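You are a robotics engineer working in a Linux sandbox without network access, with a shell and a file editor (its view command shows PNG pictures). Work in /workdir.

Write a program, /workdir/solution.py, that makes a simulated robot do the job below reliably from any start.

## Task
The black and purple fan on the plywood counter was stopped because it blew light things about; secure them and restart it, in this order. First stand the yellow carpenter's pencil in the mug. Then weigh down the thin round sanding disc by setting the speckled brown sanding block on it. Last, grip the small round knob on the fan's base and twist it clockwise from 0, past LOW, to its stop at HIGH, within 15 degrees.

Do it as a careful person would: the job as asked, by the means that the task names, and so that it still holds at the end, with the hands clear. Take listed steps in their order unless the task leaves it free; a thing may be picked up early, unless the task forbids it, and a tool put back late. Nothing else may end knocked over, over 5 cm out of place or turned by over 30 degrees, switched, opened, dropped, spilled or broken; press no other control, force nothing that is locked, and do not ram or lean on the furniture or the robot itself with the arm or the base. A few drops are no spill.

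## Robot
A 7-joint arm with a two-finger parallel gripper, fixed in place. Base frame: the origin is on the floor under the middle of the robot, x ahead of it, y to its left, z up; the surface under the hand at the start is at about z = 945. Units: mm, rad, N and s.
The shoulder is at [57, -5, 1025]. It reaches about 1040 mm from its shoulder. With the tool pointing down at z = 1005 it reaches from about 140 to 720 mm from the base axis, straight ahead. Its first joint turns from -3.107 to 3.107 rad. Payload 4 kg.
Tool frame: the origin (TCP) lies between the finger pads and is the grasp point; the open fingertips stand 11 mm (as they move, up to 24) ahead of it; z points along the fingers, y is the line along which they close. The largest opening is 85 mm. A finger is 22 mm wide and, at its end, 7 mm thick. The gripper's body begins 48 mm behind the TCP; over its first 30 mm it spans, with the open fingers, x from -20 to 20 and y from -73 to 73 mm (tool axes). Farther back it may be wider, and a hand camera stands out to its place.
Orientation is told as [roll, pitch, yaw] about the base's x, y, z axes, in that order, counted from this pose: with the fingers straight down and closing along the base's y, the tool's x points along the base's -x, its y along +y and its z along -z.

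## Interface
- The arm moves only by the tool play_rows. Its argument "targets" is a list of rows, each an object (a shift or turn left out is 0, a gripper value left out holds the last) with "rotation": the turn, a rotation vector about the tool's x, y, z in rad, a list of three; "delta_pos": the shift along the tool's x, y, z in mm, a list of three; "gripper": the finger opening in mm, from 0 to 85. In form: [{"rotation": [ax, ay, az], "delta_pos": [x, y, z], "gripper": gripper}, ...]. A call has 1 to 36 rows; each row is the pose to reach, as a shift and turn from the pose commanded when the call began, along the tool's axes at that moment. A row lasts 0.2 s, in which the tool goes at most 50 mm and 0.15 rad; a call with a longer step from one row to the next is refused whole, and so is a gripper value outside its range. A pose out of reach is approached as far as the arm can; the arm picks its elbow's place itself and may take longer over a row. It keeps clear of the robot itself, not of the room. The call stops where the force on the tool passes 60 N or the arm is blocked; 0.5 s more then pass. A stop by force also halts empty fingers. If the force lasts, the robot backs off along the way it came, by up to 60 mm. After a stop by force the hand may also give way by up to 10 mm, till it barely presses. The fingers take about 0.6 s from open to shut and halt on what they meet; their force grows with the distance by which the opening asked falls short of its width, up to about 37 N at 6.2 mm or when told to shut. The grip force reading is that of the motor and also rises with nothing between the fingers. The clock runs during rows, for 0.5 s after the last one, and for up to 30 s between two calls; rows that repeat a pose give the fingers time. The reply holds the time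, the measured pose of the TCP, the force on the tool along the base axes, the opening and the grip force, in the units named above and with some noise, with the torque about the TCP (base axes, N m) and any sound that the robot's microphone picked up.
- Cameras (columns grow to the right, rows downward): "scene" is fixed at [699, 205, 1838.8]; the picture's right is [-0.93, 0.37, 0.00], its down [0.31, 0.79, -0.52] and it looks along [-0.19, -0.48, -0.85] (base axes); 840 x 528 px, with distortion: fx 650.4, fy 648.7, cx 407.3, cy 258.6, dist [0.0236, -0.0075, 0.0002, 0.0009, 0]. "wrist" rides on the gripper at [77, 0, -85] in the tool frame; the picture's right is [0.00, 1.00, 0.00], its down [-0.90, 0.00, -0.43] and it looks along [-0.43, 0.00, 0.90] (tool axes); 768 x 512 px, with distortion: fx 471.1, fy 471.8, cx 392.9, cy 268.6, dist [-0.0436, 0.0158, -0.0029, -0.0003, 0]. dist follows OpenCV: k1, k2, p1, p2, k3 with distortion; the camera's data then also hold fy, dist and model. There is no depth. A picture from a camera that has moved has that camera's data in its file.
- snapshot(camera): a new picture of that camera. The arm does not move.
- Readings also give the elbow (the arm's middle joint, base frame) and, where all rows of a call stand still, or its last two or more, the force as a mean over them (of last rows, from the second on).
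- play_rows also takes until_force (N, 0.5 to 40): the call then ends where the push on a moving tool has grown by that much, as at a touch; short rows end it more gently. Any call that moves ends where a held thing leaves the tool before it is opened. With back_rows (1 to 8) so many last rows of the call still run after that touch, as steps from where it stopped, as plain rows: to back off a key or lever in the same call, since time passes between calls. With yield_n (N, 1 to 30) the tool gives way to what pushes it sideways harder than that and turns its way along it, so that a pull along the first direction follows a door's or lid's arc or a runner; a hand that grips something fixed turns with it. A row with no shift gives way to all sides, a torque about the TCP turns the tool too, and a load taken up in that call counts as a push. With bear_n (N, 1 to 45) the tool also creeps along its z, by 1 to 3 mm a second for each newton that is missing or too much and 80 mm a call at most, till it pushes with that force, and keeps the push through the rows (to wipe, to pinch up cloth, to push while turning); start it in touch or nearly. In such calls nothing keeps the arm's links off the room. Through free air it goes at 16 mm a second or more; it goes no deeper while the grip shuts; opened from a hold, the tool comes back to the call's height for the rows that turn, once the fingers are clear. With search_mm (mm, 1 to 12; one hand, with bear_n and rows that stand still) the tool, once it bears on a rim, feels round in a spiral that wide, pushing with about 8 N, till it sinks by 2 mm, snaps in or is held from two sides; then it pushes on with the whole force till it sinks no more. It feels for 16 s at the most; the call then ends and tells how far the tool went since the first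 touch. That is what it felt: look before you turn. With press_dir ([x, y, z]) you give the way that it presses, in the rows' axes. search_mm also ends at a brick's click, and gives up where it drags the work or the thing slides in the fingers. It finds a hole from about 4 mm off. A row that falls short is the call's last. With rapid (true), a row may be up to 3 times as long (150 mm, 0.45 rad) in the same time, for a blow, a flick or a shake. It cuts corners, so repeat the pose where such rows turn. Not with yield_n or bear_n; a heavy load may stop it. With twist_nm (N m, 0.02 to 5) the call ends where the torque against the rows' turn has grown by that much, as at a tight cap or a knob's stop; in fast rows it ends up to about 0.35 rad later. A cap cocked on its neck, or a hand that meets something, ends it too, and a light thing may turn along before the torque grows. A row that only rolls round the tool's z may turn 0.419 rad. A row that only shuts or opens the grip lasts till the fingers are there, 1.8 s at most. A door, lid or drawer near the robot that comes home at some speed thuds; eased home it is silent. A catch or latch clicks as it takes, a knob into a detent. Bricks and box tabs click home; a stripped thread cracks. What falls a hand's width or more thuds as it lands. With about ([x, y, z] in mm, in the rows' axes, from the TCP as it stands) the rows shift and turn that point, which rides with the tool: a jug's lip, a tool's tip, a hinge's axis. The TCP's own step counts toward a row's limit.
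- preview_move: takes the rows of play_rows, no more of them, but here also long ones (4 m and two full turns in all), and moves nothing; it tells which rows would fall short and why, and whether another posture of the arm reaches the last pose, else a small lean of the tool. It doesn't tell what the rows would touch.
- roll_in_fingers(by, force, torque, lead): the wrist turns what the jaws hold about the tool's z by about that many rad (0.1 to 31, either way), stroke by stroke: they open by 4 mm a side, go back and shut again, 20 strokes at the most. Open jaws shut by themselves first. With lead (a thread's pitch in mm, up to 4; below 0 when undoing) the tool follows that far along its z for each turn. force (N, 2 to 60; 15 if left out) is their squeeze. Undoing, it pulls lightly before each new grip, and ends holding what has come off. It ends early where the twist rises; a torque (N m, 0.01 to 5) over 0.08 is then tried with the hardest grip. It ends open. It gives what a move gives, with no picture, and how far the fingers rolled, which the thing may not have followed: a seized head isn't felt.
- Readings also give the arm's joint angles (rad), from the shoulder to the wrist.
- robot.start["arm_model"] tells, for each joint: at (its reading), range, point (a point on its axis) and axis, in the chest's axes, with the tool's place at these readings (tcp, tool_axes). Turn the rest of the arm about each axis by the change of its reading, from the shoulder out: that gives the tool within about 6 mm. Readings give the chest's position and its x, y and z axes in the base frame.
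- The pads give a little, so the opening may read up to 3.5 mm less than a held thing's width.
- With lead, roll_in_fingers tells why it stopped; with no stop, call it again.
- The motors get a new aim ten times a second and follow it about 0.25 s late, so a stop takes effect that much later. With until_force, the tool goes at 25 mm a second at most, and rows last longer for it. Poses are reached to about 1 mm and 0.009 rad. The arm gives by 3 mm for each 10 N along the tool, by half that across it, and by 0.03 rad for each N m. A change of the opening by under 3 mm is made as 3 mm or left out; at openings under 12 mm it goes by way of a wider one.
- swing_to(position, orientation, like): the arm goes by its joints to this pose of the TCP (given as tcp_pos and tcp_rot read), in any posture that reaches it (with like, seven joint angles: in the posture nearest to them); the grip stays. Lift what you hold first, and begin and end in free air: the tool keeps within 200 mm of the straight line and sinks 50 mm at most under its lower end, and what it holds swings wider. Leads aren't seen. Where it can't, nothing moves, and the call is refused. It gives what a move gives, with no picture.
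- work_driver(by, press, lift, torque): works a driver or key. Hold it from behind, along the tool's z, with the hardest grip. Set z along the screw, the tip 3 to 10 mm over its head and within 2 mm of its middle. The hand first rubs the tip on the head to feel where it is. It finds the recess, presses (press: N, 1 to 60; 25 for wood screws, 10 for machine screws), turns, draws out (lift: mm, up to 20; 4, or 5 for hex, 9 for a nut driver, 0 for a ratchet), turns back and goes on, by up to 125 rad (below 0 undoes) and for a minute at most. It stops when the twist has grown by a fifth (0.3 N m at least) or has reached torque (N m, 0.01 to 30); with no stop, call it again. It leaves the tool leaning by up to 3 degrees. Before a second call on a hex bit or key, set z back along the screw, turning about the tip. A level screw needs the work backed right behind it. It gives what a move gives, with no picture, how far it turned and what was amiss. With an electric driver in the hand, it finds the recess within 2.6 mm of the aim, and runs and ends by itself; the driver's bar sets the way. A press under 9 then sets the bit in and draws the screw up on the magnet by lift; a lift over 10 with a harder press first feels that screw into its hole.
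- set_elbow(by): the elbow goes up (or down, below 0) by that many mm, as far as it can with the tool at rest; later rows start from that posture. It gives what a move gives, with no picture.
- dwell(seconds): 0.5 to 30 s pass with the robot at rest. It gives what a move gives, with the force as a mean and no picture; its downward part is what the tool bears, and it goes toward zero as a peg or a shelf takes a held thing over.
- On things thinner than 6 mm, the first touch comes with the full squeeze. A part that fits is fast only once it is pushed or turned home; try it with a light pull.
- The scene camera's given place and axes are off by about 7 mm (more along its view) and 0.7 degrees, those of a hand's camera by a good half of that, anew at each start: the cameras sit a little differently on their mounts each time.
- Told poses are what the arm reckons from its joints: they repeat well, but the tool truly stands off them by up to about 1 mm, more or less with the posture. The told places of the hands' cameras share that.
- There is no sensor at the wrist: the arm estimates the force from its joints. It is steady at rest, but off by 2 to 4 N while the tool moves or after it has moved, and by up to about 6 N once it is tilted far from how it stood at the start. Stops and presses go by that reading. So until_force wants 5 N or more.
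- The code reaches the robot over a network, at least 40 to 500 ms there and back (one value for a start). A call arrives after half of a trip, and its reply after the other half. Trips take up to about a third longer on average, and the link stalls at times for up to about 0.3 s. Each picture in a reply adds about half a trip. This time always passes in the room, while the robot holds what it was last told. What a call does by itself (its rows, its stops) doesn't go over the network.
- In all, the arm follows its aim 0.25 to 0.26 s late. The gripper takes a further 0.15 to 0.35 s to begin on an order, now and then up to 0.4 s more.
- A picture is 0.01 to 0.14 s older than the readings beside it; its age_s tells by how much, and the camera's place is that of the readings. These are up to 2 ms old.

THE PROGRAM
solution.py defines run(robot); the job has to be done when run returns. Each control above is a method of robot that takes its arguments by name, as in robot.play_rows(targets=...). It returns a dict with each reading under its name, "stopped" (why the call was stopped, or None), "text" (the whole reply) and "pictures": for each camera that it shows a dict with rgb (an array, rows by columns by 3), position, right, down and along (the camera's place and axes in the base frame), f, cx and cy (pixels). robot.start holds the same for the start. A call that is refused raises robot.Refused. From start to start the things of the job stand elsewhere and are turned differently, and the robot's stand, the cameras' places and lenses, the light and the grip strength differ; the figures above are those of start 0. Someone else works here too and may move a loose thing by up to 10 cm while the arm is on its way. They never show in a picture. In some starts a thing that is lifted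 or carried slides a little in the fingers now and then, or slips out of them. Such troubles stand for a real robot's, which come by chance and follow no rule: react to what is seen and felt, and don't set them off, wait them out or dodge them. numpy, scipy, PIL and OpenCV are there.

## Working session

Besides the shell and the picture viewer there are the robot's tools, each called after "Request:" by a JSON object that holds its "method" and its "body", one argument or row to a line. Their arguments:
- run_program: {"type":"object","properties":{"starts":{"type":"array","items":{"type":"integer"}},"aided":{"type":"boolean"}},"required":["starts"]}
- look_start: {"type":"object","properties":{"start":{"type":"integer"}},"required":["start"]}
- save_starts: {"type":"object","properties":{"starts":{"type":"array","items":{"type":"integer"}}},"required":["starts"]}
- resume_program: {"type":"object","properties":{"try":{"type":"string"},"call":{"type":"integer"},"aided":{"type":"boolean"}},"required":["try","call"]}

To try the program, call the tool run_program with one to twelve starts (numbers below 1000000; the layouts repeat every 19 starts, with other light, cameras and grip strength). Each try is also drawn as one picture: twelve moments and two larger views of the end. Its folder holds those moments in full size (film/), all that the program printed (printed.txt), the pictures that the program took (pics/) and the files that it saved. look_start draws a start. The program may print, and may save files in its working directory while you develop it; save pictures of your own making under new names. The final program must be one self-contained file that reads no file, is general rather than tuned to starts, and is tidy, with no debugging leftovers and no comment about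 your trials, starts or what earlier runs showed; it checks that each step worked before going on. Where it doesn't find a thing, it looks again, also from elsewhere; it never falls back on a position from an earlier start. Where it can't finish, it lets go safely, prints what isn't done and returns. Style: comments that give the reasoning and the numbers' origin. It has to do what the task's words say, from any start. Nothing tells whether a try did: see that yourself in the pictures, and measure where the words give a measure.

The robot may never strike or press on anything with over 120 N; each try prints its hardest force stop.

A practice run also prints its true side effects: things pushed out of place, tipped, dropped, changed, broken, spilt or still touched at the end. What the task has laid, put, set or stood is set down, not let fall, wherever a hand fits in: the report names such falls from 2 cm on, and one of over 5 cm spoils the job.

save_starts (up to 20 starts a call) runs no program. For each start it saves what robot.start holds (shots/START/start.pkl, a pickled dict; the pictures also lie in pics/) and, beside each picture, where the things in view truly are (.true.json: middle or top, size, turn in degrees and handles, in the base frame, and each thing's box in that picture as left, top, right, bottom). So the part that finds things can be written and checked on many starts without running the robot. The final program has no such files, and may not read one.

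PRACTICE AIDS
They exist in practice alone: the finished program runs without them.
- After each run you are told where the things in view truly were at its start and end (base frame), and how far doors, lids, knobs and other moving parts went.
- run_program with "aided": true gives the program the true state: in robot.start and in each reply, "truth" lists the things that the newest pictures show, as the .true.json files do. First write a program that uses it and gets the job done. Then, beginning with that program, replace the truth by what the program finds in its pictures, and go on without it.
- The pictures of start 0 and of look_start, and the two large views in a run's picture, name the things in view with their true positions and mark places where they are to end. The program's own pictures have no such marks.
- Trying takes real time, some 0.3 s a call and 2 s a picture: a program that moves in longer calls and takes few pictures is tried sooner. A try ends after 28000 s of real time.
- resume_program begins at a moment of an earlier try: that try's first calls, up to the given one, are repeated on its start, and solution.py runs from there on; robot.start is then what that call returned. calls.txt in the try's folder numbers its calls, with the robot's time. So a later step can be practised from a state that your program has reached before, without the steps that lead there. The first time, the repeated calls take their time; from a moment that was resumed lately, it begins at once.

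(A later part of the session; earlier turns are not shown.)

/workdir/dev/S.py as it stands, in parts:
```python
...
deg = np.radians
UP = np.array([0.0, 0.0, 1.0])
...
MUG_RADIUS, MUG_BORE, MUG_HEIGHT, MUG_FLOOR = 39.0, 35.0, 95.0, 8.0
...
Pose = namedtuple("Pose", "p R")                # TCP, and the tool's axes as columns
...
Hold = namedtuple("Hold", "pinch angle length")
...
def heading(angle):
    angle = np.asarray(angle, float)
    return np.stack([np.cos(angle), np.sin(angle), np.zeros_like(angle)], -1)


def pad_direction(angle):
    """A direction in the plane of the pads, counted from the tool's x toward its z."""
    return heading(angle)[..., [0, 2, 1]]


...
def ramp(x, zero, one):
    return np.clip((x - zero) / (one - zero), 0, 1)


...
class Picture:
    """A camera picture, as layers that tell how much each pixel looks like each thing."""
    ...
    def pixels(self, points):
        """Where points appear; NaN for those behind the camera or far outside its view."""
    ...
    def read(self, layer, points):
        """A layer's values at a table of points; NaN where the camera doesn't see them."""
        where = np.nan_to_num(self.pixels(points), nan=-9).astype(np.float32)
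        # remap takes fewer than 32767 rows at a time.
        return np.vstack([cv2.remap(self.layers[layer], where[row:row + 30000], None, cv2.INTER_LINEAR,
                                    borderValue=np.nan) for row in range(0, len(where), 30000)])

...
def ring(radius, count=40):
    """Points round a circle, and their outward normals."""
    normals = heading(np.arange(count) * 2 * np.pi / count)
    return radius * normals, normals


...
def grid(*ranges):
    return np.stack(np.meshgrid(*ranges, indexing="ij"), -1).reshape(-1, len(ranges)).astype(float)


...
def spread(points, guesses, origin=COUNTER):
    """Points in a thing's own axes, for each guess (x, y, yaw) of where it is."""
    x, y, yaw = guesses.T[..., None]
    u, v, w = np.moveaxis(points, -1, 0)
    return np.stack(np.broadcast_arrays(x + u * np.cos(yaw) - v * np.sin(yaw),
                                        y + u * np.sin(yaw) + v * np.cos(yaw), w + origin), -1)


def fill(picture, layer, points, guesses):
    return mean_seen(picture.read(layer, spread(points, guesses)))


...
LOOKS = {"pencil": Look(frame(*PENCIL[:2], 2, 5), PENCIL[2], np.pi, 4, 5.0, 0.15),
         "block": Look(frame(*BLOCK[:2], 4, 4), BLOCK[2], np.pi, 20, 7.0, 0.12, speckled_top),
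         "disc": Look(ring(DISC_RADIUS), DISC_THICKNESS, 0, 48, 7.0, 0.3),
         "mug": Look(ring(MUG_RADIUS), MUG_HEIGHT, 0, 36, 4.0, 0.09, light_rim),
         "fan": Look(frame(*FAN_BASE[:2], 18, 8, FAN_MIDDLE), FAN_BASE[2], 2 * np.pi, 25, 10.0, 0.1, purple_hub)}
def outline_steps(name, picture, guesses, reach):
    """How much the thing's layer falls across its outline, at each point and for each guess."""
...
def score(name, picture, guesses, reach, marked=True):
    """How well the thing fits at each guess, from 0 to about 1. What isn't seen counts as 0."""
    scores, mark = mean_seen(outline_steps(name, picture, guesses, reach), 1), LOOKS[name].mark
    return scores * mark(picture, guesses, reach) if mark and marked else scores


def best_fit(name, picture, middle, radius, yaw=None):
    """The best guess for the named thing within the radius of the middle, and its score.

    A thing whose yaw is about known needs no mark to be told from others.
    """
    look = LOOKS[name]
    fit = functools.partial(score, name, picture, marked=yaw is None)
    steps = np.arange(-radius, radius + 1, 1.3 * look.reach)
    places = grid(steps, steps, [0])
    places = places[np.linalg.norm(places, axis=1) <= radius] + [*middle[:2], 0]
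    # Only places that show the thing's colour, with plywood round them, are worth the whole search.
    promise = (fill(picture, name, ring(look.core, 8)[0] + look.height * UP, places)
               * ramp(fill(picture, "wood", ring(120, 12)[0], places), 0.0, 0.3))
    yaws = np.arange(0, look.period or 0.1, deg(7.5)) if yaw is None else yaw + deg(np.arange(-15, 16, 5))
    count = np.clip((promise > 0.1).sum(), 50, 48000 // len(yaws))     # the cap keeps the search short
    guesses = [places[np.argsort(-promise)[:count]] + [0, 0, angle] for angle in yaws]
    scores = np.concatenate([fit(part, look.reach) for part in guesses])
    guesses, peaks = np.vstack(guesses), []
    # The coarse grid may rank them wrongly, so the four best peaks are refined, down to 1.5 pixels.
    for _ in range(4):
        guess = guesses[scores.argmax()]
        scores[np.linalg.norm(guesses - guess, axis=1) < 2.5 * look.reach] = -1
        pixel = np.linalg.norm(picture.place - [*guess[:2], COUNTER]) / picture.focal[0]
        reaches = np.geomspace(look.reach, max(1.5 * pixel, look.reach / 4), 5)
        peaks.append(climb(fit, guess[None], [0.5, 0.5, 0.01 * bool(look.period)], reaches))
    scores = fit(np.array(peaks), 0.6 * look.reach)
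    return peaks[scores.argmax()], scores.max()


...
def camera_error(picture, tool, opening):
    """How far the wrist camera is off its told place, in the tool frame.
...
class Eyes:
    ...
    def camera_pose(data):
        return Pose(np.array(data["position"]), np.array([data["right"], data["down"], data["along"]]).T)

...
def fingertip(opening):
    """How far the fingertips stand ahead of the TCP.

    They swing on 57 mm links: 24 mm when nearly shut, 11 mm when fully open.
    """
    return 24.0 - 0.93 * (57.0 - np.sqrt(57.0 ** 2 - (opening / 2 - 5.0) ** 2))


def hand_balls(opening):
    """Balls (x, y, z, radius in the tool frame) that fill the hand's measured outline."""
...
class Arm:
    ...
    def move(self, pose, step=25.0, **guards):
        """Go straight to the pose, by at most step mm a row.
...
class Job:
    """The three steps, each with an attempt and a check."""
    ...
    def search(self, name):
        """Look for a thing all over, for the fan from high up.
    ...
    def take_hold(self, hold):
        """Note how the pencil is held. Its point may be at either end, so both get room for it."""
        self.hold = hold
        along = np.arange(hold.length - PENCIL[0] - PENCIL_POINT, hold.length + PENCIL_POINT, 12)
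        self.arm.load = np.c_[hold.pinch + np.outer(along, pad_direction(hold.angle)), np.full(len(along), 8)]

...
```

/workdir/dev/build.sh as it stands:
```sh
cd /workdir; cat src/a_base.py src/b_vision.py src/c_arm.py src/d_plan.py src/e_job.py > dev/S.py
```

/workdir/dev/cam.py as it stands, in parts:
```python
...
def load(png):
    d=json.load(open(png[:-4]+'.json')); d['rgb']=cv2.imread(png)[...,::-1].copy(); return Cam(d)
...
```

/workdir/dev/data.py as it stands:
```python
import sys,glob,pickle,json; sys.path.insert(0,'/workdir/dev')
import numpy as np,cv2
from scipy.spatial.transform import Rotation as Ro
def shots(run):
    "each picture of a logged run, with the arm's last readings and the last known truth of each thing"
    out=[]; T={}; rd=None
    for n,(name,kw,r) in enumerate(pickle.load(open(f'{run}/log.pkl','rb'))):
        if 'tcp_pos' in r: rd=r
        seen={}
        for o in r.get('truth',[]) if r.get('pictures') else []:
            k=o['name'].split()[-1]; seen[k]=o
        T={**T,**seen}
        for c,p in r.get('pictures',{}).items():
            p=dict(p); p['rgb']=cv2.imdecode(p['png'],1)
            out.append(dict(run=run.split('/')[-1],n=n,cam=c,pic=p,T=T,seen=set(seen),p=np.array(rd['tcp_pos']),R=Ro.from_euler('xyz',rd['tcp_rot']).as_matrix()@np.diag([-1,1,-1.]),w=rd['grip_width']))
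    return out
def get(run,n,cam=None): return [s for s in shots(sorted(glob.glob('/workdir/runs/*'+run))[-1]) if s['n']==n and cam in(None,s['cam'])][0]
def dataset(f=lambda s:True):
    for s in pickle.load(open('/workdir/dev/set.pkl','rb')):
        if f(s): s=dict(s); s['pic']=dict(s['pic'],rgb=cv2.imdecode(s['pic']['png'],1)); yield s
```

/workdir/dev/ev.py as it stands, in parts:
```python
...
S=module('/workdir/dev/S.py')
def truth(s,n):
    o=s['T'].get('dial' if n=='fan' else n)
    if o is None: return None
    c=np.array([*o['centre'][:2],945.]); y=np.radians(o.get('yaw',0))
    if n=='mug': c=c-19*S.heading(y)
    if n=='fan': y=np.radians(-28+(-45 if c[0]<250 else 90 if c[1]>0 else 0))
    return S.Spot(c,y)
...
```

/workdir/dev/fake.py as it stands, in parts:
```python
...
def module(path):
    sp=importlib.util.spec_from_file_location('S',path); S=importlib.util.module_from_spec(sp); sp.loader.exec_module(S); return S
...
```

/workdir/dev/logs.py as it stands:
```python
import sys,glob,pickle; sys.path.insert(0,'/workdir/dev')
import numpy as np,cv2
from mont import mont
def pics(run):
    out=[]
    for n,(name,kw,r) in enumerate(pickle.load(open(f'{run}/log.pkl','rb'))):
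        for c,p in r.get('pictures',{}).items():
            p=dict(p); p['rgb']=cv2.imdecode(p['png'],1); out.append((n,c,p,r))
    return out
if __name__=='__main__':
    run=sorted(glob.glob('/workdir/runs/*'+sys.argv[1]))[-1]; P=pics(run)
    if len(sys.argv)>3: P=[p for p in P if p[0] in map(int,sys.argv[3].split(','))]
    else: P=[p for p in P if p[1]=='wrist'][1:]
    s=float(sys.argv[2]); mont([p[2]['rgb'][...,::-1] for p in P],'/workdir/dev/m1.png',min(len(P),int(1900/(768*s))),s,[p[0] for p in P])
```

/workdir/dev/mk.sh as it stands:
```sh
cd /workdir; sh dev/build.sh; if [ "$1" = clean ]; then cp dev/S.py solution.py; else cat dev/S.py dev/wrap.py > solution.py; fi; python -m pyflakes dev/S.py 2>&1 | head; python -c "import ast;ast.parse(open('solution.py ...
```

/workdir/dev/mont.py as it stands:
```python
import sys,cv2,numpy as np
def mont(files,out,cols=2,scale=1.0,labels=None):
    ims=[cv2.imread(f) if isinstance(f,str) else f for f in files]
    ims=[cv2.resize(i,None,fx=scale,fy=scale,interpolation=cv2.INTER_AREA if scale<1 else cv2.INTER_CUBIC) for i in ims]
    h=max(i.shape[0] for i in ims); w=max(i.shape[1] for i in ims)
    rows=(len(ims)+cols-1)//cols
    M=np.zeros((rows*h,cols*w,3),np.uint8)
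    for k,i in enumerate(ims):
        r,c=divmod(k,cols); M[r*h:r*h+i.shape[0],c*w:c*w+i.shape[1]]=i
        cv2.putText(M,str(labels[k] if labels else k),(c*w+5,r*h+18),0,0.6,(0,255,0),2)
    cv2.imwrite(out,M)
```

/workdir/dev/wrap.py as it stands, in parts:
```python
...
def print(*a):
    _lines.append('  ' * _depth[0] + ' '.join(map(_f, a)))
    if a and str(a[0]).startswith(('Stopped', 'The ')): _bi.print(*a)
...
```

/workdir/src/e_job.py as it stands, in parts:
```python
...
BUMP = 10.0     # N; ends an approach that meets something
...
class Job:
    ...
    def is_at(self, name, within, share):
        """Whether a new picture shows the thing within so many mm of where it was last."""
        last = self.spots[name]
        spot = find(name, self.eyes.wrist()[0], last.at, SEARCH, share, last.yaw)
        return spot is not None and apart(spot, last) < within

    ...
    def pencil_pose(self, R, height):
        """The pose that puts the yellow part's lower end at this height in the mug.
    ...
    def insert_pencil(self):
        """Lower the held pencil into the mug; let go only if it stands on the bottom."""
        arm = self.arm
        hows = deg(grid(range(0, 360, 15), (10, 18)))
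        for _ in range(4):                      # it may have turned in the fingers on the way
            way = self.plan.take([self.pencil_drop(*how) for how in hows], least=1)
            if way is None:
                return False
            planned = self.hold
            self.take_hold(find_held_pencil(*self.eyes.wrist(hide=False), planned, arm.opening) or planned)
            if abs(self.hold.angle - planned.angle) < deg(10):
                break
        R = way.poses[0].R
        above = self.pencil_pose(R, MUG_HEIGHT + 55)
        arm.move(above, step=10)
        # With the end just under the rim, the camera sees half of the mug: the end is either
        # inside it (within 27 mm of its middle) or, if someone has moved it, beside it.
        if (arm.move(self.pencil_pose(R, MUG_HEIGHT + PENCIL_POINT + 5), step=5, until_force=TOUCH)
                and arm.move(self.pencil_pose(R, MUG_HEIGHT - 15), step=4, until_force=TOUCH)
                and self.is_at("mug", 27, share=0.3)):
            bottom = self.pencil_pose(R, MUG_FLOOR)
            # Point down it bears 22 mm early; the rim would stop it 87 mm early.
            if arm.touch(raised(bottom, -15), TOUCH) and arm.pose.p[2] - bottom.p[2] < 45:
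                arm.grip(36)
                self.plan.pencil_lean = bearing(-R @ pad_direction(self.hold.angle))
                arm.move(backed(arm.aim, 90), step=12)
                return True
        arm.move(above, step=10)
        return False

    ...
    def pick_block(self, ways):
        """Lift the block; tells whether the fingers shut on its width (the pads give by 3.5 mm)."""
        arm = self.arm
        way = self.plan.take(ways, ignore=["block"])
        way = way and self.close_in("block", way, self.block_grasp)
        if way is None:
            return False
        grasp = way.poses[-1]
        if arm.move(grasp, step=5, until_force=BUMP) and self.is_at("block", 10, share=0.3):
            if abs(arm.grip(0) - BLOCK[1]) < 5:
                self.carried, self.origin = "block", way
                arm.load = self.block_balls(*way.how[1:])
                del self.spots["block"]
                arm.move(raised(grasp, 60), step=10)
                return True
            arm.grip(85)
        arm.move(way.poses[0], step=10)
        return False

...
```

View /workdir/dev/m1.png

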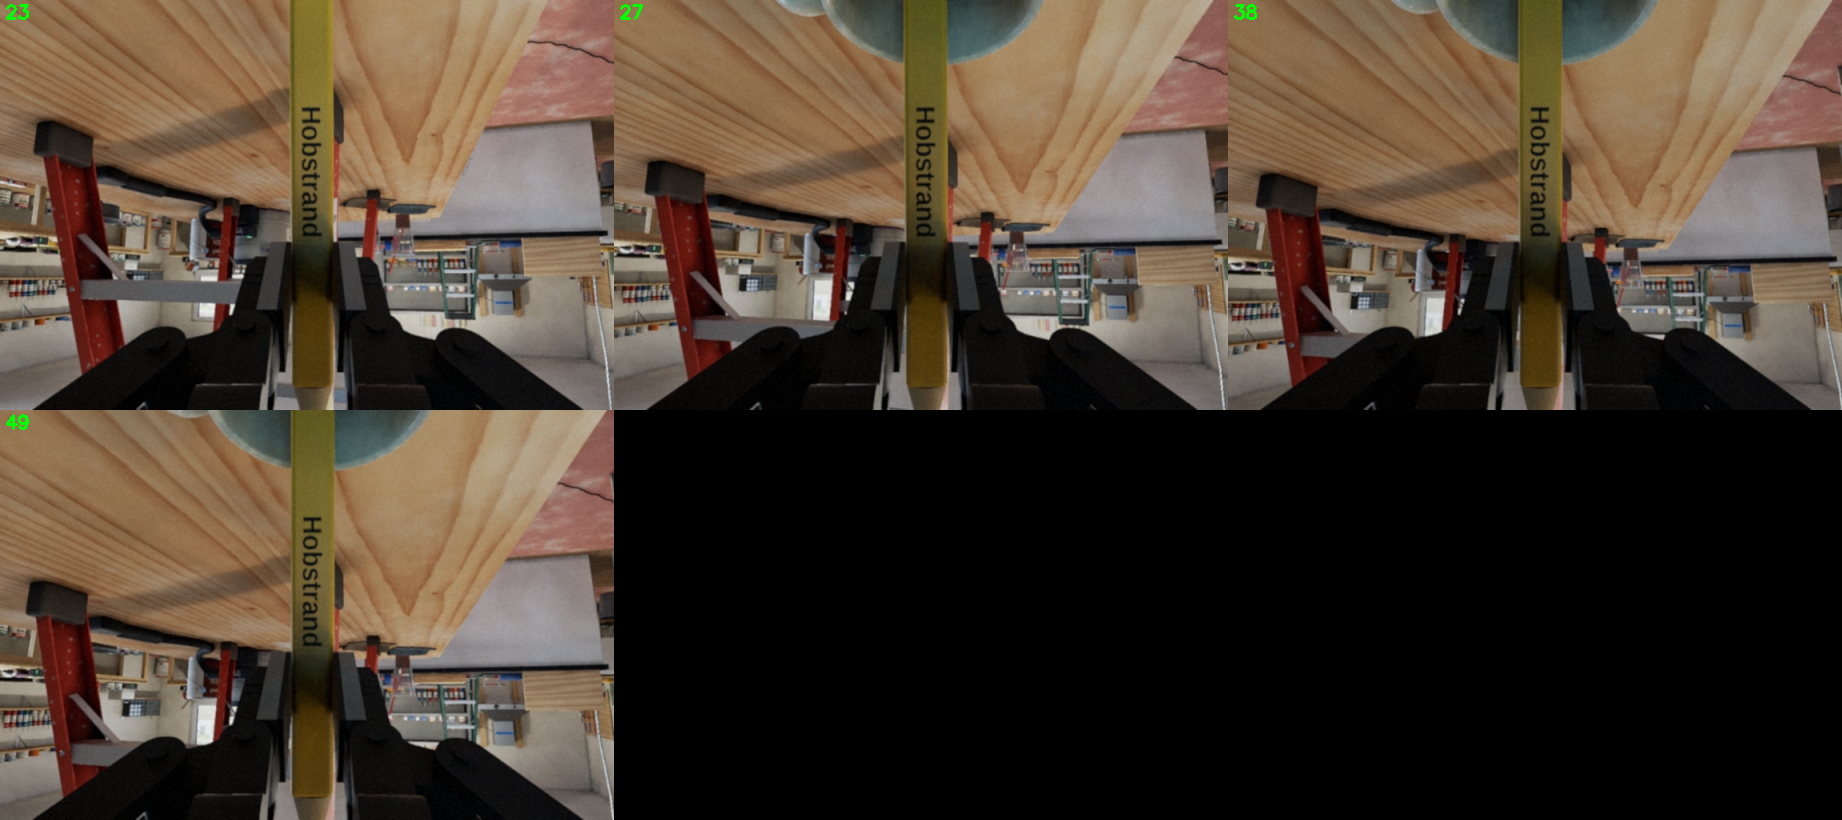

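```bash
cd /workdir && cat dev/ev.py | head -20; cat > dev/g6.py <<'E'
from ev import *
from logs import pics
import cv2
run='/workdir/runs/032_start314'
log=pickle.load(open(run+'/log.pkl','rb'))
P={n:(p,r) for n,c,p,r in pics(run) if c=='wrist'}
class R: pass
R.start=log[0][2]; R.start['pictures']['wrist']=P[0][0]
job=S.Job(R)
errs=[]
def tool(d):
    c=job.eyes.camera_pose(d); Rm=c.R@job.eyes.mount.R.T; return S.Pose(c.p-Rm@job.eyes.mount.p,Rm)
for n in (3,5,7,9):
    errs.append(S.camera_error(S.Picture(P[n][0]),tool(P[n][0]),85.1))
e=np.median(errs,0); print(e)
ims=[]
for n in (27,38,49):
    d=P[n][0]; t=tool(d); l=np.radians(25)
    job.take_hold(S.Hold([-11,0,S.fingertip(15)]+2.5*S.pad_direction(l-np.pi/2),np.radians(27),118))
    B=np.vstack([S.hand_balls(13),job.arm.load]); pic=S.Picture(d,t.R@e,np.c_[B[:,:3]@t.R.T+t.p,B[:,3]])
    g=np.array([[308.8,-287.4,0]])
    print(n,pic.place,[S.score('mug',pic,g,r,False).round(3) for r in (1,2.4,4,8)], S.outline_steps('mug',pic,g,2.4).round(1))
    print(S.best_fit('mug',pic,g[0],150,0.0),S.best_fit('mug',pic,g[0],30,0.0))
    im=d['rgb'][...,::-1].copy(); m=np.repeat(np.nan_to_num(pic.layers['mug'],nan=.3)[...,None]*255,3,2).astype(np.uint8)
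    for z,c in ((0,(0,0,255)),(95,(0,255,0))):
        for q in pic.pixels(S.spread(S.ring(39)[0]+[0,0,z],g))[0]:
            if np.isfinite(q).all(): cv2.circle(im,tuple(q.astype(int)),2,c,-1); cv2.circle(m,tuple(q.astype(int)),2,c,-1)
    ims.append(np.hstack([im[:220],m[:220]]))
cv2.imwrite('/workdir/dev/m1.png',np.vstack(ims))
E
cd dev && python g6.py
```

```text
from data import *
from fake import module
import time,warnings
S=module('/workdir/dev/S.py')
def truth(s,n):
    o=s['T'].get('dial' if n=='fan' else n)
    if o is None: return None
    c=np.array([*o['centre'][:2],945.]); y=np.radians(o.get('yaw',0))
    if n=='mug': c=c-19*S.heading(y)
    if n=='fan': y=np.radians(-28+(-45 if c[0]<250 else 90 if c[1]>0 else 0))
    return S.Spot(c,y)
def error(n,f,t):
    d=(f.at-t.at)@S.turn(t.yaw*S.UP); per=S.LOOKS[n].period
    return np.array([d[0],d[1],np.degrees(S.wrap(f.yaw-t.yaw,per)) if per else 0])
def balls(p,R,w):
    h=S.hand_balls(w); return np.c_[h[:,:3]@R.T+p,h[:,3]]
_m={}
def tool(s):
    "tool pose from the camera's data"
    d=s['pic']; A=np.array([d['right'],d['down'],d['along']]).T
[-4.32        1.3        -4.20666667]
27 [ 201.49753479 -349.77010776 1135.74937312] [array([0.059]), array([0.166]), array([0.263]), array([0.307])] [[ 0.1  nan  nan  nan  nan  nan  0.2  0.3  0.4  0.5  0.7  0.7  0.7  0.6
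   0.5  nan  nan  nan  nan  nan  nan  nan  nan  nan  nan  nan  nan  nan
   nan  nan  nan  nan  nan  0.   0.7  0.5  0.3  0.2  0.2 -0. ]]
(array([ 3.07874874e+02, -2.01089340e+02, -2.61799388e-01]), np.float64(0.05711867213249207)) (array([ 3.04957359e+02, -2.88474874e+02, -2.61799388e-01]), np.float64(0.302031946182251))
38 [ 208.33739291 -346.53049729 1141.4886848 ] [array([0.058]), array([0.172]), array([0.268]), array([0.308])] [[ 0.2  nan  nan  nan  nan  nan  0.3  0.3  0.4  0.5  0.7  0.7  0.7  0.7
   nan  nan  nan  nan  nan  nan  nan  nan  nan  nan  nan  nan  nan  nan
   nan  nan  nan  nan  nan -0.1  0.8  0.7  0.5  0.3  0.1  0.1]]
(array([ 2.95028595e+02, -2.13650084e+02, -1.74532925e-01]), np.float64(0.05973809361457825)) (array([ 3.05507107e+02, -2.88260660e+02,  1.74532925e-01]), np.float64(0.300166654586792))
49 [ 211.49763058 -344.74647504 1139.78192534] [array([0.065]), array([0.178]), array([0.272]), array([0.315])] [[0.2 nan nan nan nan nan 0.3 0.3 0.4 0.6 0.7 0.7 0.7 0.7 nan nan nan nan
  nan nan nan nan nan nan nan nan nan nan nan nan nan nan nan nan 0.7 0.7
  0.5 0.3 0.1 0.1]]
(array([ 2.99533333e+02, -2.11307107e+02, -1.74532925e-01]), np.float64(0.06541216969490052)) (array([ 3.05214214e+02, -2.88564466e+02,  2.61799388e-01]), np.float64(0.2890624046325684))
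```

View /workdir/dev/m1.png

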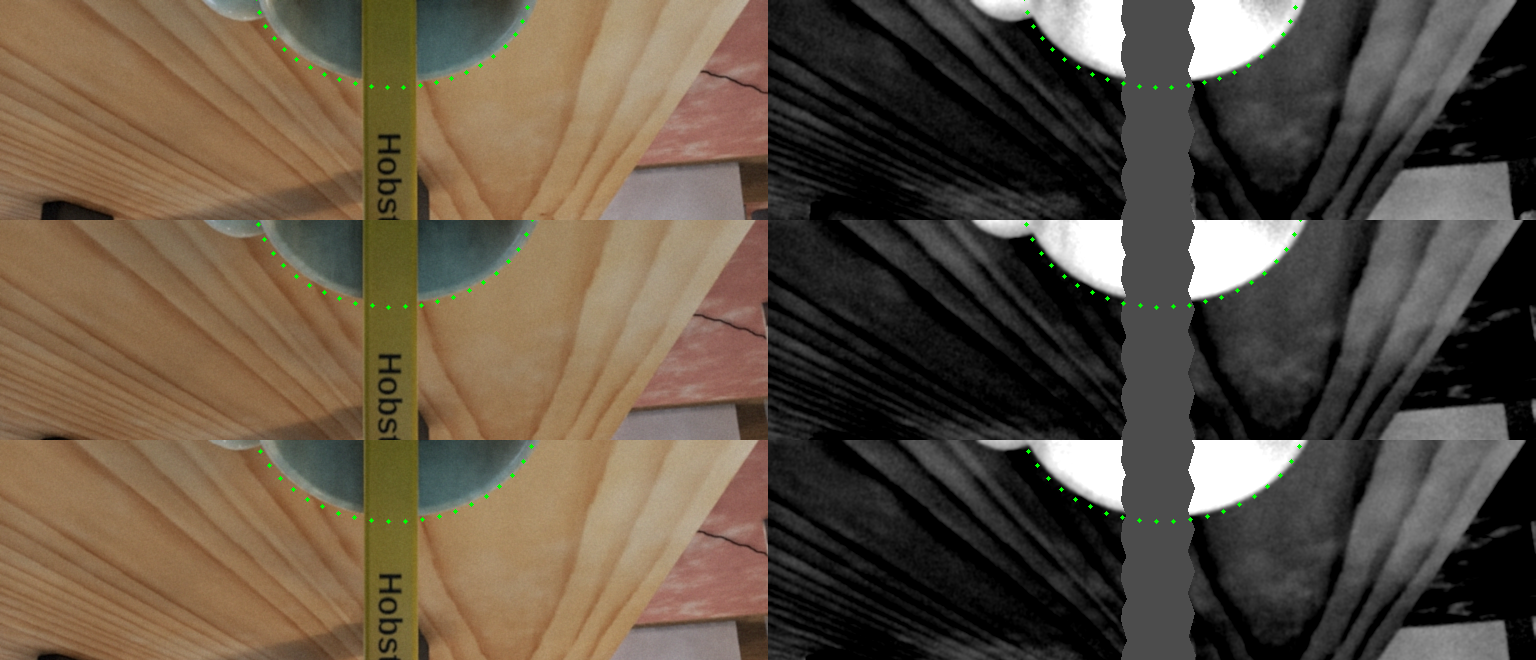

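```bash
cd /workdir && cp dev/S.py dev/S_old.py && python - <<'E'
p='src/b_vision.py'; s=open(p).read()
old='''    A thing whose yaw is about known needs no mark to be told from others.
    """
    look = LOOKS[name]
    fit = functools.partial(score, name, picture, marked=yaw is None)
    steps = np.arange(-radius, radius + 1, 1.3 * look.reach)
    places = grid(steps, steps, [0])
    places = places[np.linalg.norm(places, axis=1) <= radius] + [*middle[:2], 0]
    # Only places that show the thing's colour, with plywood round them, are worth the whole search.
    promise = (fill(picture, name, ring(look.core, 8)[0] + look.height * UP, places)
               * ramp(fill(picture, "wood", ring(120, 12)[0], places), 0.0, 0.3))
    yaws = np.arange(0, look.period or 0.1, deg(7.5)) if yaw is None else yaw + deg(np.arange(-15, 16, 5))
'''
new='''    A thing whose yaw is about known needs no mark to be told from others, nor
    plywood all round it, which a close or flat view may leave out.
    """
    look = LOOKS[name]
    fit = functools.partial(score, name, picture, marked=yaw is None)
    steps = np.arange(-radius, radius + 1, 1.3 * look.reach)
    places = grid(steps, steps, [0])
    places = places[np.linalg.norm(places, axis=1) <= radius] + [*middle[:2], 0]
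    # Only places that show the thing's colour are worth the whole search.
    promise = fill(picture, name, ring(look.core, 8)[0] + look.height * UP, places)
    if yaw is None:
        promise *= ramp(fill(picture, "wood", ring(120, 12)[0], places), 0.0, 0.3)
    yaws = np.arange(0, look.period or 0.1, deg(7.5)) if yaw is None else yaw + deg(np.arange(-15, 16, 5))
'''
assert old in s; open(p,'w').write(s.replace(old,new))
E
sh dev/mk.sh 2>&1 | tail -1
cat > dev/g7.py <<'E'
from ev import *
from logs import pics
import glob,re,os,sys
O=module('/workdir/dev/S_old.py')
def nums(s): return np.array([float(x) for x in re.findall(r'-?\d+\.?\d*(?:e-?\d+)?',s)])
runs=sorted(os.path.dirname(f) for f in glob.glob('/workdir/runs/*/out.txt'))
runs=runs[int(sys.argv[1])::2]
for run in runs:
    L=open(run+'/out.txt').read().split('\n')
    if not any('is_at' in l for l in L): continue
    log=pickle.load(open(run+'/log.pkl','rb'))
    P={n:(p,r) for n,c,p,r in pics(run) if c=='wrist'}
    class R: pass
    R.start=log[0][2]; R.start['pictures']['wrist']=P[0][0]
    job=S.Job(R)
    def tool(d):
        c=job.eyes.camera_pose(d); Rm=c.R@job.eyes.mount.R.T; return S.Pose(c.p-Rm@job.eyes.mount.p,Rm)
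    errs=[];n=None;lean=0.7;hold=None;truth={};cnt=0
    for i,l in enumerate(L):
        l=l.strip()
        if l.startswith('camera_error'): errs.append(nums(l))
        m=re.match(r'# (\d+) wrist',l)
        if m:
            n=int(m.group(1))
            for o in P[n][1].get('truth',[]): truth[o['name'].split()[-1]]=o
        if l.startswith('find_held_pencil -> Hold'): hold=nums(l)
        m=re.match(r'is_at (\w+) -> (\w+)',l)
        if m and errs:
            name=m.group(1); d,r=P[n]; t=tool(d); B=S.hand_balls(r['grip_width'])
            if name not in truth: continue
            if name=='mug':
                if hold is None: continue
                cnt+=1
                if cnt>3: continue
                l_=np.radians(hold[0]); job.take_hold(S.Hold([-11,0,S.fingertip(15)]+2.5*S.pad_direction(l_-np.pi/2),l_,hold[1])); B=np.vstack([B,job.arm.load])
            pic=S.Picture(d,t.R@np.median(errs,0),np.c_[B[:,:3]@t.R.T+t.p,B[:,3]])
            o=truth[name]; y=np.radians(o['yaw']); c=np.array([*o['centre'][:2],0.])-(19*S.heading(y) if name=='mug' else 0)
            out=[]
            for M in (O,S):
                g,f=M.best_fit(name,pic,c,150,y); out+= [np.linalg.norm((g-c)[:2]),f,np.isfinite(M.outline_steps(name,pic,g[None],1)).mean()]
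            w=S.fill(pic,'wood',S.ring(120,12)[0],c[None]*[1,1,0])[0]
            print(os.path.basename(run),n,name,m.group(2),'wood %.2f'%w,'old %.0f %.2f %.2f new %.0f %.2f %.2f'%tuple(out),'hold',hold[0] if name=='mug' else '',flush=True)
E
cd dev; (python g7.py 0 > g7a.txt 2>&1 &); timeout 560 python g7.py 1 > g7b.txt 2>&1; sleep 10; cat g7a.txt g7b.txt | wc -l; tail -3 g7a.txt g7b.txt
```

```text
1288 dev/S.py
10tail: option used in invalid context -- 3
```

```bash
cd /workdir/dev; cat g7a.txt; echo; cat g7b.txt
```

```text
Traceback (most recent call last):
  File "/workdir/dev/g7.py", line 29, in <module>
    name=m.group(1); d,r=P[n]; t=tool(d); B=S.hand_balls(r['grip_width'])
                                                         ~^^^^^^^^^^^^^^
KeyError: 'grip_width'

Traceback (most recent call last):
  File "/workdir/dev/g7.py", line 29, in <module>
    name=m.group(1); d,r=P[n]; t=tool(d); B=S.hand_balls(r['grip_width'])
                                                         ~^^^^^^^^^^^^^^
KeyError: 'grip_width'
```

```bash
cd /workdir/dev; sed -i "s/B=S.hand_balls(r\['grip_width'\])/B=S.hand_balls([q['grip_width'] for _,_,q in log[:n] if 'grip_width' in q][-1])/" g7.py; (python g7.py 0 > g7a.txt 2>&1 &); timeout 560 python g7.py 1 > g7b.txt 2>&1; sleep 10; cat g7a.txt g7b.txt | wc -l; tail -n 3 g7a.txt; tail -n 3 g7b.txt
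```

```text
182
019_start142 47 block False wood 0.50 old 69 0.05 0.44 new 69 0.05 0.44 hold 
019_start142 59 block False wood 0.67 old 9 0.22 0.39 new 9 0.22 0.39 hold 
019_start142 69 block True wood 0.67 old 7 0.23 0.42 new 7 0.23 0.42 hold 
032_start314 183 pencil True wood 1.00 old 1 0.89 0.89 new 1 0.89 0.89 hold 
032_start314 239 pencil True wood 0.95 old 1 0.89 0.89 new 1 0.89 0.89 hold 
032_start314 280 block True wood 0.83 old 1 0.45 0.68 new 1 0.45 0.68 hold 
```

```bash
cd /workdir/dev; sleep 30; cat g7a.txt g7b.txt | grep " mug " | sort -k14,14n -t' ' | awk '{print $1,$2,$4,"w",$6,"old",$8,$9,"new",$12,$13,$14,"h",$16}' | column -c 200; echo; cat g7a.txt g7b.txt | grep -v " mug " | awk '($8-$12>2||$12-$8>2||$12>8){print}'; cat g7a.txt g7b.txt | wc -l; pgrep -f g7.py
```

```text
014_start80 48 block False wood 0.50 old 14 0.09 0.29 new 14 0.09 0.29 hold 
014_start80 65 disc False wood 1.00 old 79 0.07 0.82 new 79 0.07 0.82 hold 
014_start80 71 disc False wood 0.97 old 84 0.06 0.90 new 84 0.06 0.90 hold 
014_start80 94 disc False wood 1.00 old 81 0.07 0.82 new 81 0.07 0.82 hold 
014_start80 100 disc False wood 1.00 old 79 0.07 0.82 new 79 0.07 0.82 hold 
019_start140 46 block False wood 0.50 old 127 0.04 0.37 new 127 0.04 0.37 hold 
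019_start142 47 block False wood 0.50 old 69 0.05 0.44 new 69 0.05 0.44 hold 
019_start142 59 block False wood 0.67 old 9 0.22 0.39 new 9 0.22 0.39 hold 
014_start76 64 disc False wood 0.83 old 39 0.10 0.82 new 39 0.10 0.82 hold 
014_start76 92 disc False wood 0.83 old 14 0.12 0.45 new 14 0.12 0.45 hold 
014_start76 102 disc False wood 0.83 old 14 0.12 0.35 new 14 0.12 0.35 hold 
182bash: column: command not found
```

```bash
cd /workdir/dev; cat g7a.txt g7b.txt | grep " mug " | awk '{printf "%s w%s old %s %s new %s %s %s h%s\n", $1,$6,$8,$9,$12,$13,$14,$16}' | sort -k9,9 | paste - - 
```

```text
032_start314 w0.00 old 77 0.07 new 3 0.29 0.38 h25.1	032_start314 w0.00 old 73 0.06 new 3 0.30 0.40 h27.4
032_start314 w0.00 old 86 0.06 new 4 0.30 0.42 h27.5	016_start101 w0.33 old 0 0.36 new 0 0.36 0.47 h39.3
016_start101 w0.33 old 1 0.35 new 1 0.35 0.47 h41.9	016_start102 w0.79 old 2 0.19 new 2 0.19 0.47 h43.3
016_start103 w0.00 old 4 0.28 new 4 0.28 0.47 h32.7	016_start103 w0.01 old 4 0.28 new 4 0.28 0.47 h33.0
016_start103 w0.01 old 4 0.28 new 4 0.29 0.47 h33.0	018_start125 w0.00 old 3 0.32 new 3 0.33 0.47 h31.4
019_start133 w0.13 old 2 0.28 new 2 0.28 0.47 h35.4	014_start76 w0.18 old 2 0.28 new 2 0.28 0.50 h37.6
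014_start80 w0.33 old 2 0.17 new 2 0.17 0.50 h42.1	015_start100 w0.50 old 1 0.34 new 1 0.34 0.50 h42.7
015_start104 w0.34 old 5 0.19 new 5 0.19 0.50 h35.0	015_start95 w0.40 old 2 0.27 new 2 0.27 0.50 h40.6
015_start99 w0.17 old 1 0.16 new 1 0.16 0.50 h44.8	016_start101 w0.44 old 0 0.34 new 0 0.34 0.50 h38.1
016_start102 w0.61 old 1 0.18 new 1 0.18 0.50 h42.7	016_start96 w0.61 old 1 0.41 new 1 0.41 0.50 h50.5
016_start98 w0.06 old 4 0.34 new 4 0.34 0.50 h33.2	016_start98 w0.08 old 3 0.33 new 4 0.34 0.50 h33.4
016_start99 w0.17 old 1 0.15 new 1 0.15 0.50 h47.8	016_start99 w0.19 old 1 0.16 new 1 0.16 0.50 h52.6
017_start105 w0.07 old 2 0.29 new 2 0.30 0.50 h25.1	017_start106 w0.00 old 1 0.40 new 1 0.40 0.50 h34.0
017_start109 w0.17 old 3 0.25 new 3 0.25 0.50 h32.6	017_start110 w0.33 old 3 0.32 new 3 0.32 0.50 h45.7
017_start111 w0.67 old 1 0.32 new 1 0.32 0.50 h45.9	017_start113 w0.47 old 1 0.24 new 1 0.24 0.50 h37.0
018_start121 w0.42 old 1 0.18 new 1 0.18 0.50 h42.9	019_start135 w0.36 old 3 0.31 new 3 0.31 0.50 h45.8
019_start136 w0.03 old 4 0.35 new 4 0.35 0.50 h34.5	019_start137 w0.25 old 3 0.16 new 3 0.16 0.50 h45.7
019_start138 w0.50 old 2 0.32 new 2 0.32 0.50 h43.7	019_start139 w0.00 old 1 0.35 new 1 0.36 0.50 h35.0
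019_start140 w0.80 old 2 0.19 new 2 0.19 0.50 h47.6	019_start141 w0.05 old 3 0.32 new 3 0.32 0.50 h33.1
015_start95 w0.32 old 2 0.30 new 2 0.30 0.53 h34.9	016_start96 w0.43 old 1 0.41 new 1 0.41 0.53 h43.3
016_start96 w0.67 old 1 0.42 new 1 0.42 0.53 h54.8	016_start97 w0.26 old 4 0.34 new 4 0.34 0.53 h45.1
016_start97 w0.61 old 3 0.34 new 3 0.34 0.53 h52.0	016_start97 w0.63 old 4 0.35 new 4 0.35 0.53 h46.4
016_start98 w0.09 old 4 0.35 new 4 0.35 0.53 h33.4	017_start107 w0.18 old 1 0.23 new 1 0.23 0.53 h42.9
017_start108 w0.33 old 4 0.40 new 4 0.40 0.53 h42.6	017_start112 w0.32 old 3 0.36 new 3 0.36 0.53 h44.3
018_start115 w0.62 old 1 0.42 new 1 0.42 0.53 h44.9	018_start116 w0.34 old 1 0.31 new 1 0.31 0.53 h42.0
019_start134 w0.66 old 4 0.40 new 4 0.40 0.53 h45.0	019_start142 w0.48 old 3 0.21 new 3 0.21 0.53 h35.3
```

```bash
cd /workdir; for r in 019_start140:46 019_start142:47 019_start142:59; do d=${r%%:*}; n=${r##*:}; echo == $r; grep -n -B9 -A12 "# $n wrist" runs/$d/out.txt | cut -c1-140 | grep -v swing; done; python - <<'E'
import sys; sys.path.insert(0,'/workdir/dev')
from logs import *
A=[p for p in pics('/workdir/runs/019_start140') if p[0]==46]+[p for p in pics('/workdir/runs/019_start142') if p[0] in (47,59,69)]
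mont([p[2]['rgb'][...,::-1] for p in A],'/workdir/dev/m1.png',4,0.6,[p[0] for p in A])
E
```

```text
== 019_start140:46
86-   fit block [172.1 585.6  90. ] 0.47 shown 1.00 err [ 1.09 -0.39] true yaw 89.0 z 960.0
87-   fit mug [306.1 493.4   0. ] 0.16 shown 0.85 err [ 1.82 -2.54] true yaw -94.0 z 992.0
88-> plan_block
89-> pick_block
91-  take -> Way[0.   0.56 0.  ][ 172.1  545.9 1070.6]
92-  # 43 wrist
93-   fit block [171.9 583.4  90. ] 0.53 shown 1.00 err [ 0.85 -2.6 ] true yaw 89.0 z 960.0
94-  close_in block -> Way[0.   0.56 0.  ][ 171.8  543.7 1070.6]
95:  # 46 wrist
96-   fit block [245.2 590.2  76.1] 0.04 shown 0.43 err [110.2  96.2] true yaw 89.0 z 960.0
97-  is_at block -> False
98-pick_block -> False
99-> inspect disc
101-  take -> Way0.[  38.6  682.2 1151.2]
102-  # 49 wrist
103-   fit disc [ 35.9 779.9   0. ] 1. shown 1.00 err [ 0.88 -1.08] true yaw 42.0 z 946.0
104-   fit mug [160.5 457.8   0. ] 0. shown 0.00 err [-143.8  -38.1] true yaw -94.0 z 992.0
105-   fit block [243.6 649.  121.8] 0. shown 0.32 err [108.6 155. ] true yaw 89.0 z 960.0
106- fit block [ 65.2 796.  100.4] 0. shown 1.00 err [-69.8 302. ] true yaw 89.0 z 960.0
107-block_lies -> False
== 019_start142:47
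87-   fit block [ 641.4 -305.1   28.2] 0.47 shown 1.00 err [1.41 1.86] true yaw -152.0 z 960.0
88-   fit mug [ 501.3 -271.     0. ] 0.16 shown 0.62 err [-0.64  0.72] true yaw 99.0 z 992.0
89-> plan_block
90-> pick_block
92-  take -> Way[0.   0.44 0.  ][ 613.5 -320.1 1074.6]
93-  # 44 wrist
94-   fit block [ 641.  -304.5   28. ] 0.56 shown 1.00 err [0.99 2.47] true yaw -152.0 z 960.0
95-  close_in block -> Way[0.   0.44 0.  ][ 613.  -319.4 1074.6]
96:  # 47 wrist
97-   fit block [ 596.5 -296.1   56. ] 0.04 shown 0.43 err [19.5 63.9] true yaw -153.0 z 960.0
98-  is_at block -> False
99-pick_block -> False
100-> inspect disc
102-  take -> Way0.[ 677.9 -127.4 1168.9]
103-  # 50 wrist
104-   fit disc [ 720.4 -136.     0. ] 1. shown 1.00 err [1.35 2.95] true yaw 150.0 z 946.0
105-   fit mug [ 639.4 -287.3    0. ] 0.01 shown 0.72 err [137.4 -15.5] true yaw 99.0 z 992.0
106-   fit block [ 587.1 -362.7   31.5] 0.13 shown 0.52 err [10.1 -2.7] true yaw -153.0 z 960.0
107- fit block [ 704.7 -100.6  173.2] 0. shown 1.00 err [127.7 259.4] true yaw -153.0 z 960.0
108-block_lies -> False
== 019_start142:59
118-   fit block [ 577.6 -358.3   27.3] 0.44 shown 1.00 err [0.56 1.69] true yaw -153.0 z 960.0
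119-   fit mug [ 502.6 -270.4    0. ] 0.31 shown 1.00 err [0.66 1.4 ] true yaw 99.0 z 992.0
120-> plan_block
121-> pick_block
123-  take -> Way[ 0.   0.3 30. ][ 587.  -353.4 1078. ]
124-  # 56 wrist
125-   fit block [ 578.8 -357.1   28.1] 0.57 shown 1.00 err [1.82 2.89] true yaw -153.0 z 960.0
126-  close_in block -> Way[ 0.   0.3 30. ][ 588.2 -352.1 1078. ]
127:  # 59 wrist
128-   fit block [ 569.2 -363.5   28.5] 0.22 shown 0.39 err [-7.8 -3.5] true yaw -153.0 z 960.0
129-  is_at block -> False
130-pick_block -> False
131-> inspect disc
133-  take -> Way0.[ 677.6 -127.2 1168.9]
134-  # 62 wrist
135-   fit disc [ 720.5 -136.6    0. ] 1. shown 1.00 err [1.45 2.43] true yaw 150.0 z 946.0
136-   fit mug [ 591.8 -259.5    0. ] 0.01 shown 0.72 err [89.8 12.2] true yaw 99.0 z 992.0
137-   fit block [ 580.7 -364.9   24.7] 0.16 shown 0.50 err [ 3.74 -4.94] true yaw -153.0 z 960.0
138- fit block [ 752.5 -107.9  169.8] 0. shown 1.00 err [175.5 252.1] true yaw -153.0 z 960.0
139-block_lies -> False
```

View /workdir/dev/m1.png

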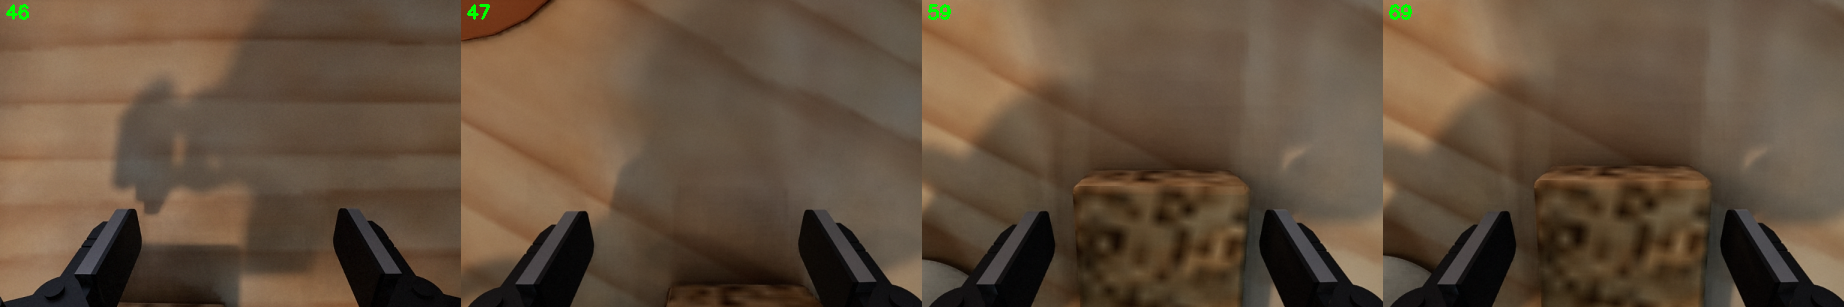

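```bash
cd /workdir && python - <<'E'
p='src/e_job.py'; s=open(p).read()
old='''        # With the end just under the rim, the camera sees half of the mug: the end is either
        # inside it (within 27 mm of its middle) or, if someone has moved it, beside it.
'''
new='''        # With the end 30 mm under the rim, the camera sees half of the mug: the end is either
        # inside it (within 27 mm of its middle) or, if someone has moved it, beside it.
'''
assert old in s; s=s.replace(old,new)
old='self.pencil_pose(R, MUG_HEIGHT - 15), step=4'; assert old in s; s=s.replace(old,'self.pencil_pose(R, MUG_HEIGHT - 30), step=4')
old='''        grasp = way.poses[-1]
        if arm.move(grasp, step=5, until_force=BUMP) and self.is_at("block", 10, share=0.3):
'''
new='''        grasp = way.poses[-1]
        # Only one end shows between the fingers, which places the block to about 10 mm.
        if arm.move(grasp, step=5, until_force=BUMP) and self.is_at("block", 15, share=0.3):
'''
assert old in s; s=s.replace(old,new)
open(p,'w').write(s)
E
sh dev/mk.sh 2>&1 | tail -1
```

```text
1289 dev/S.py
```

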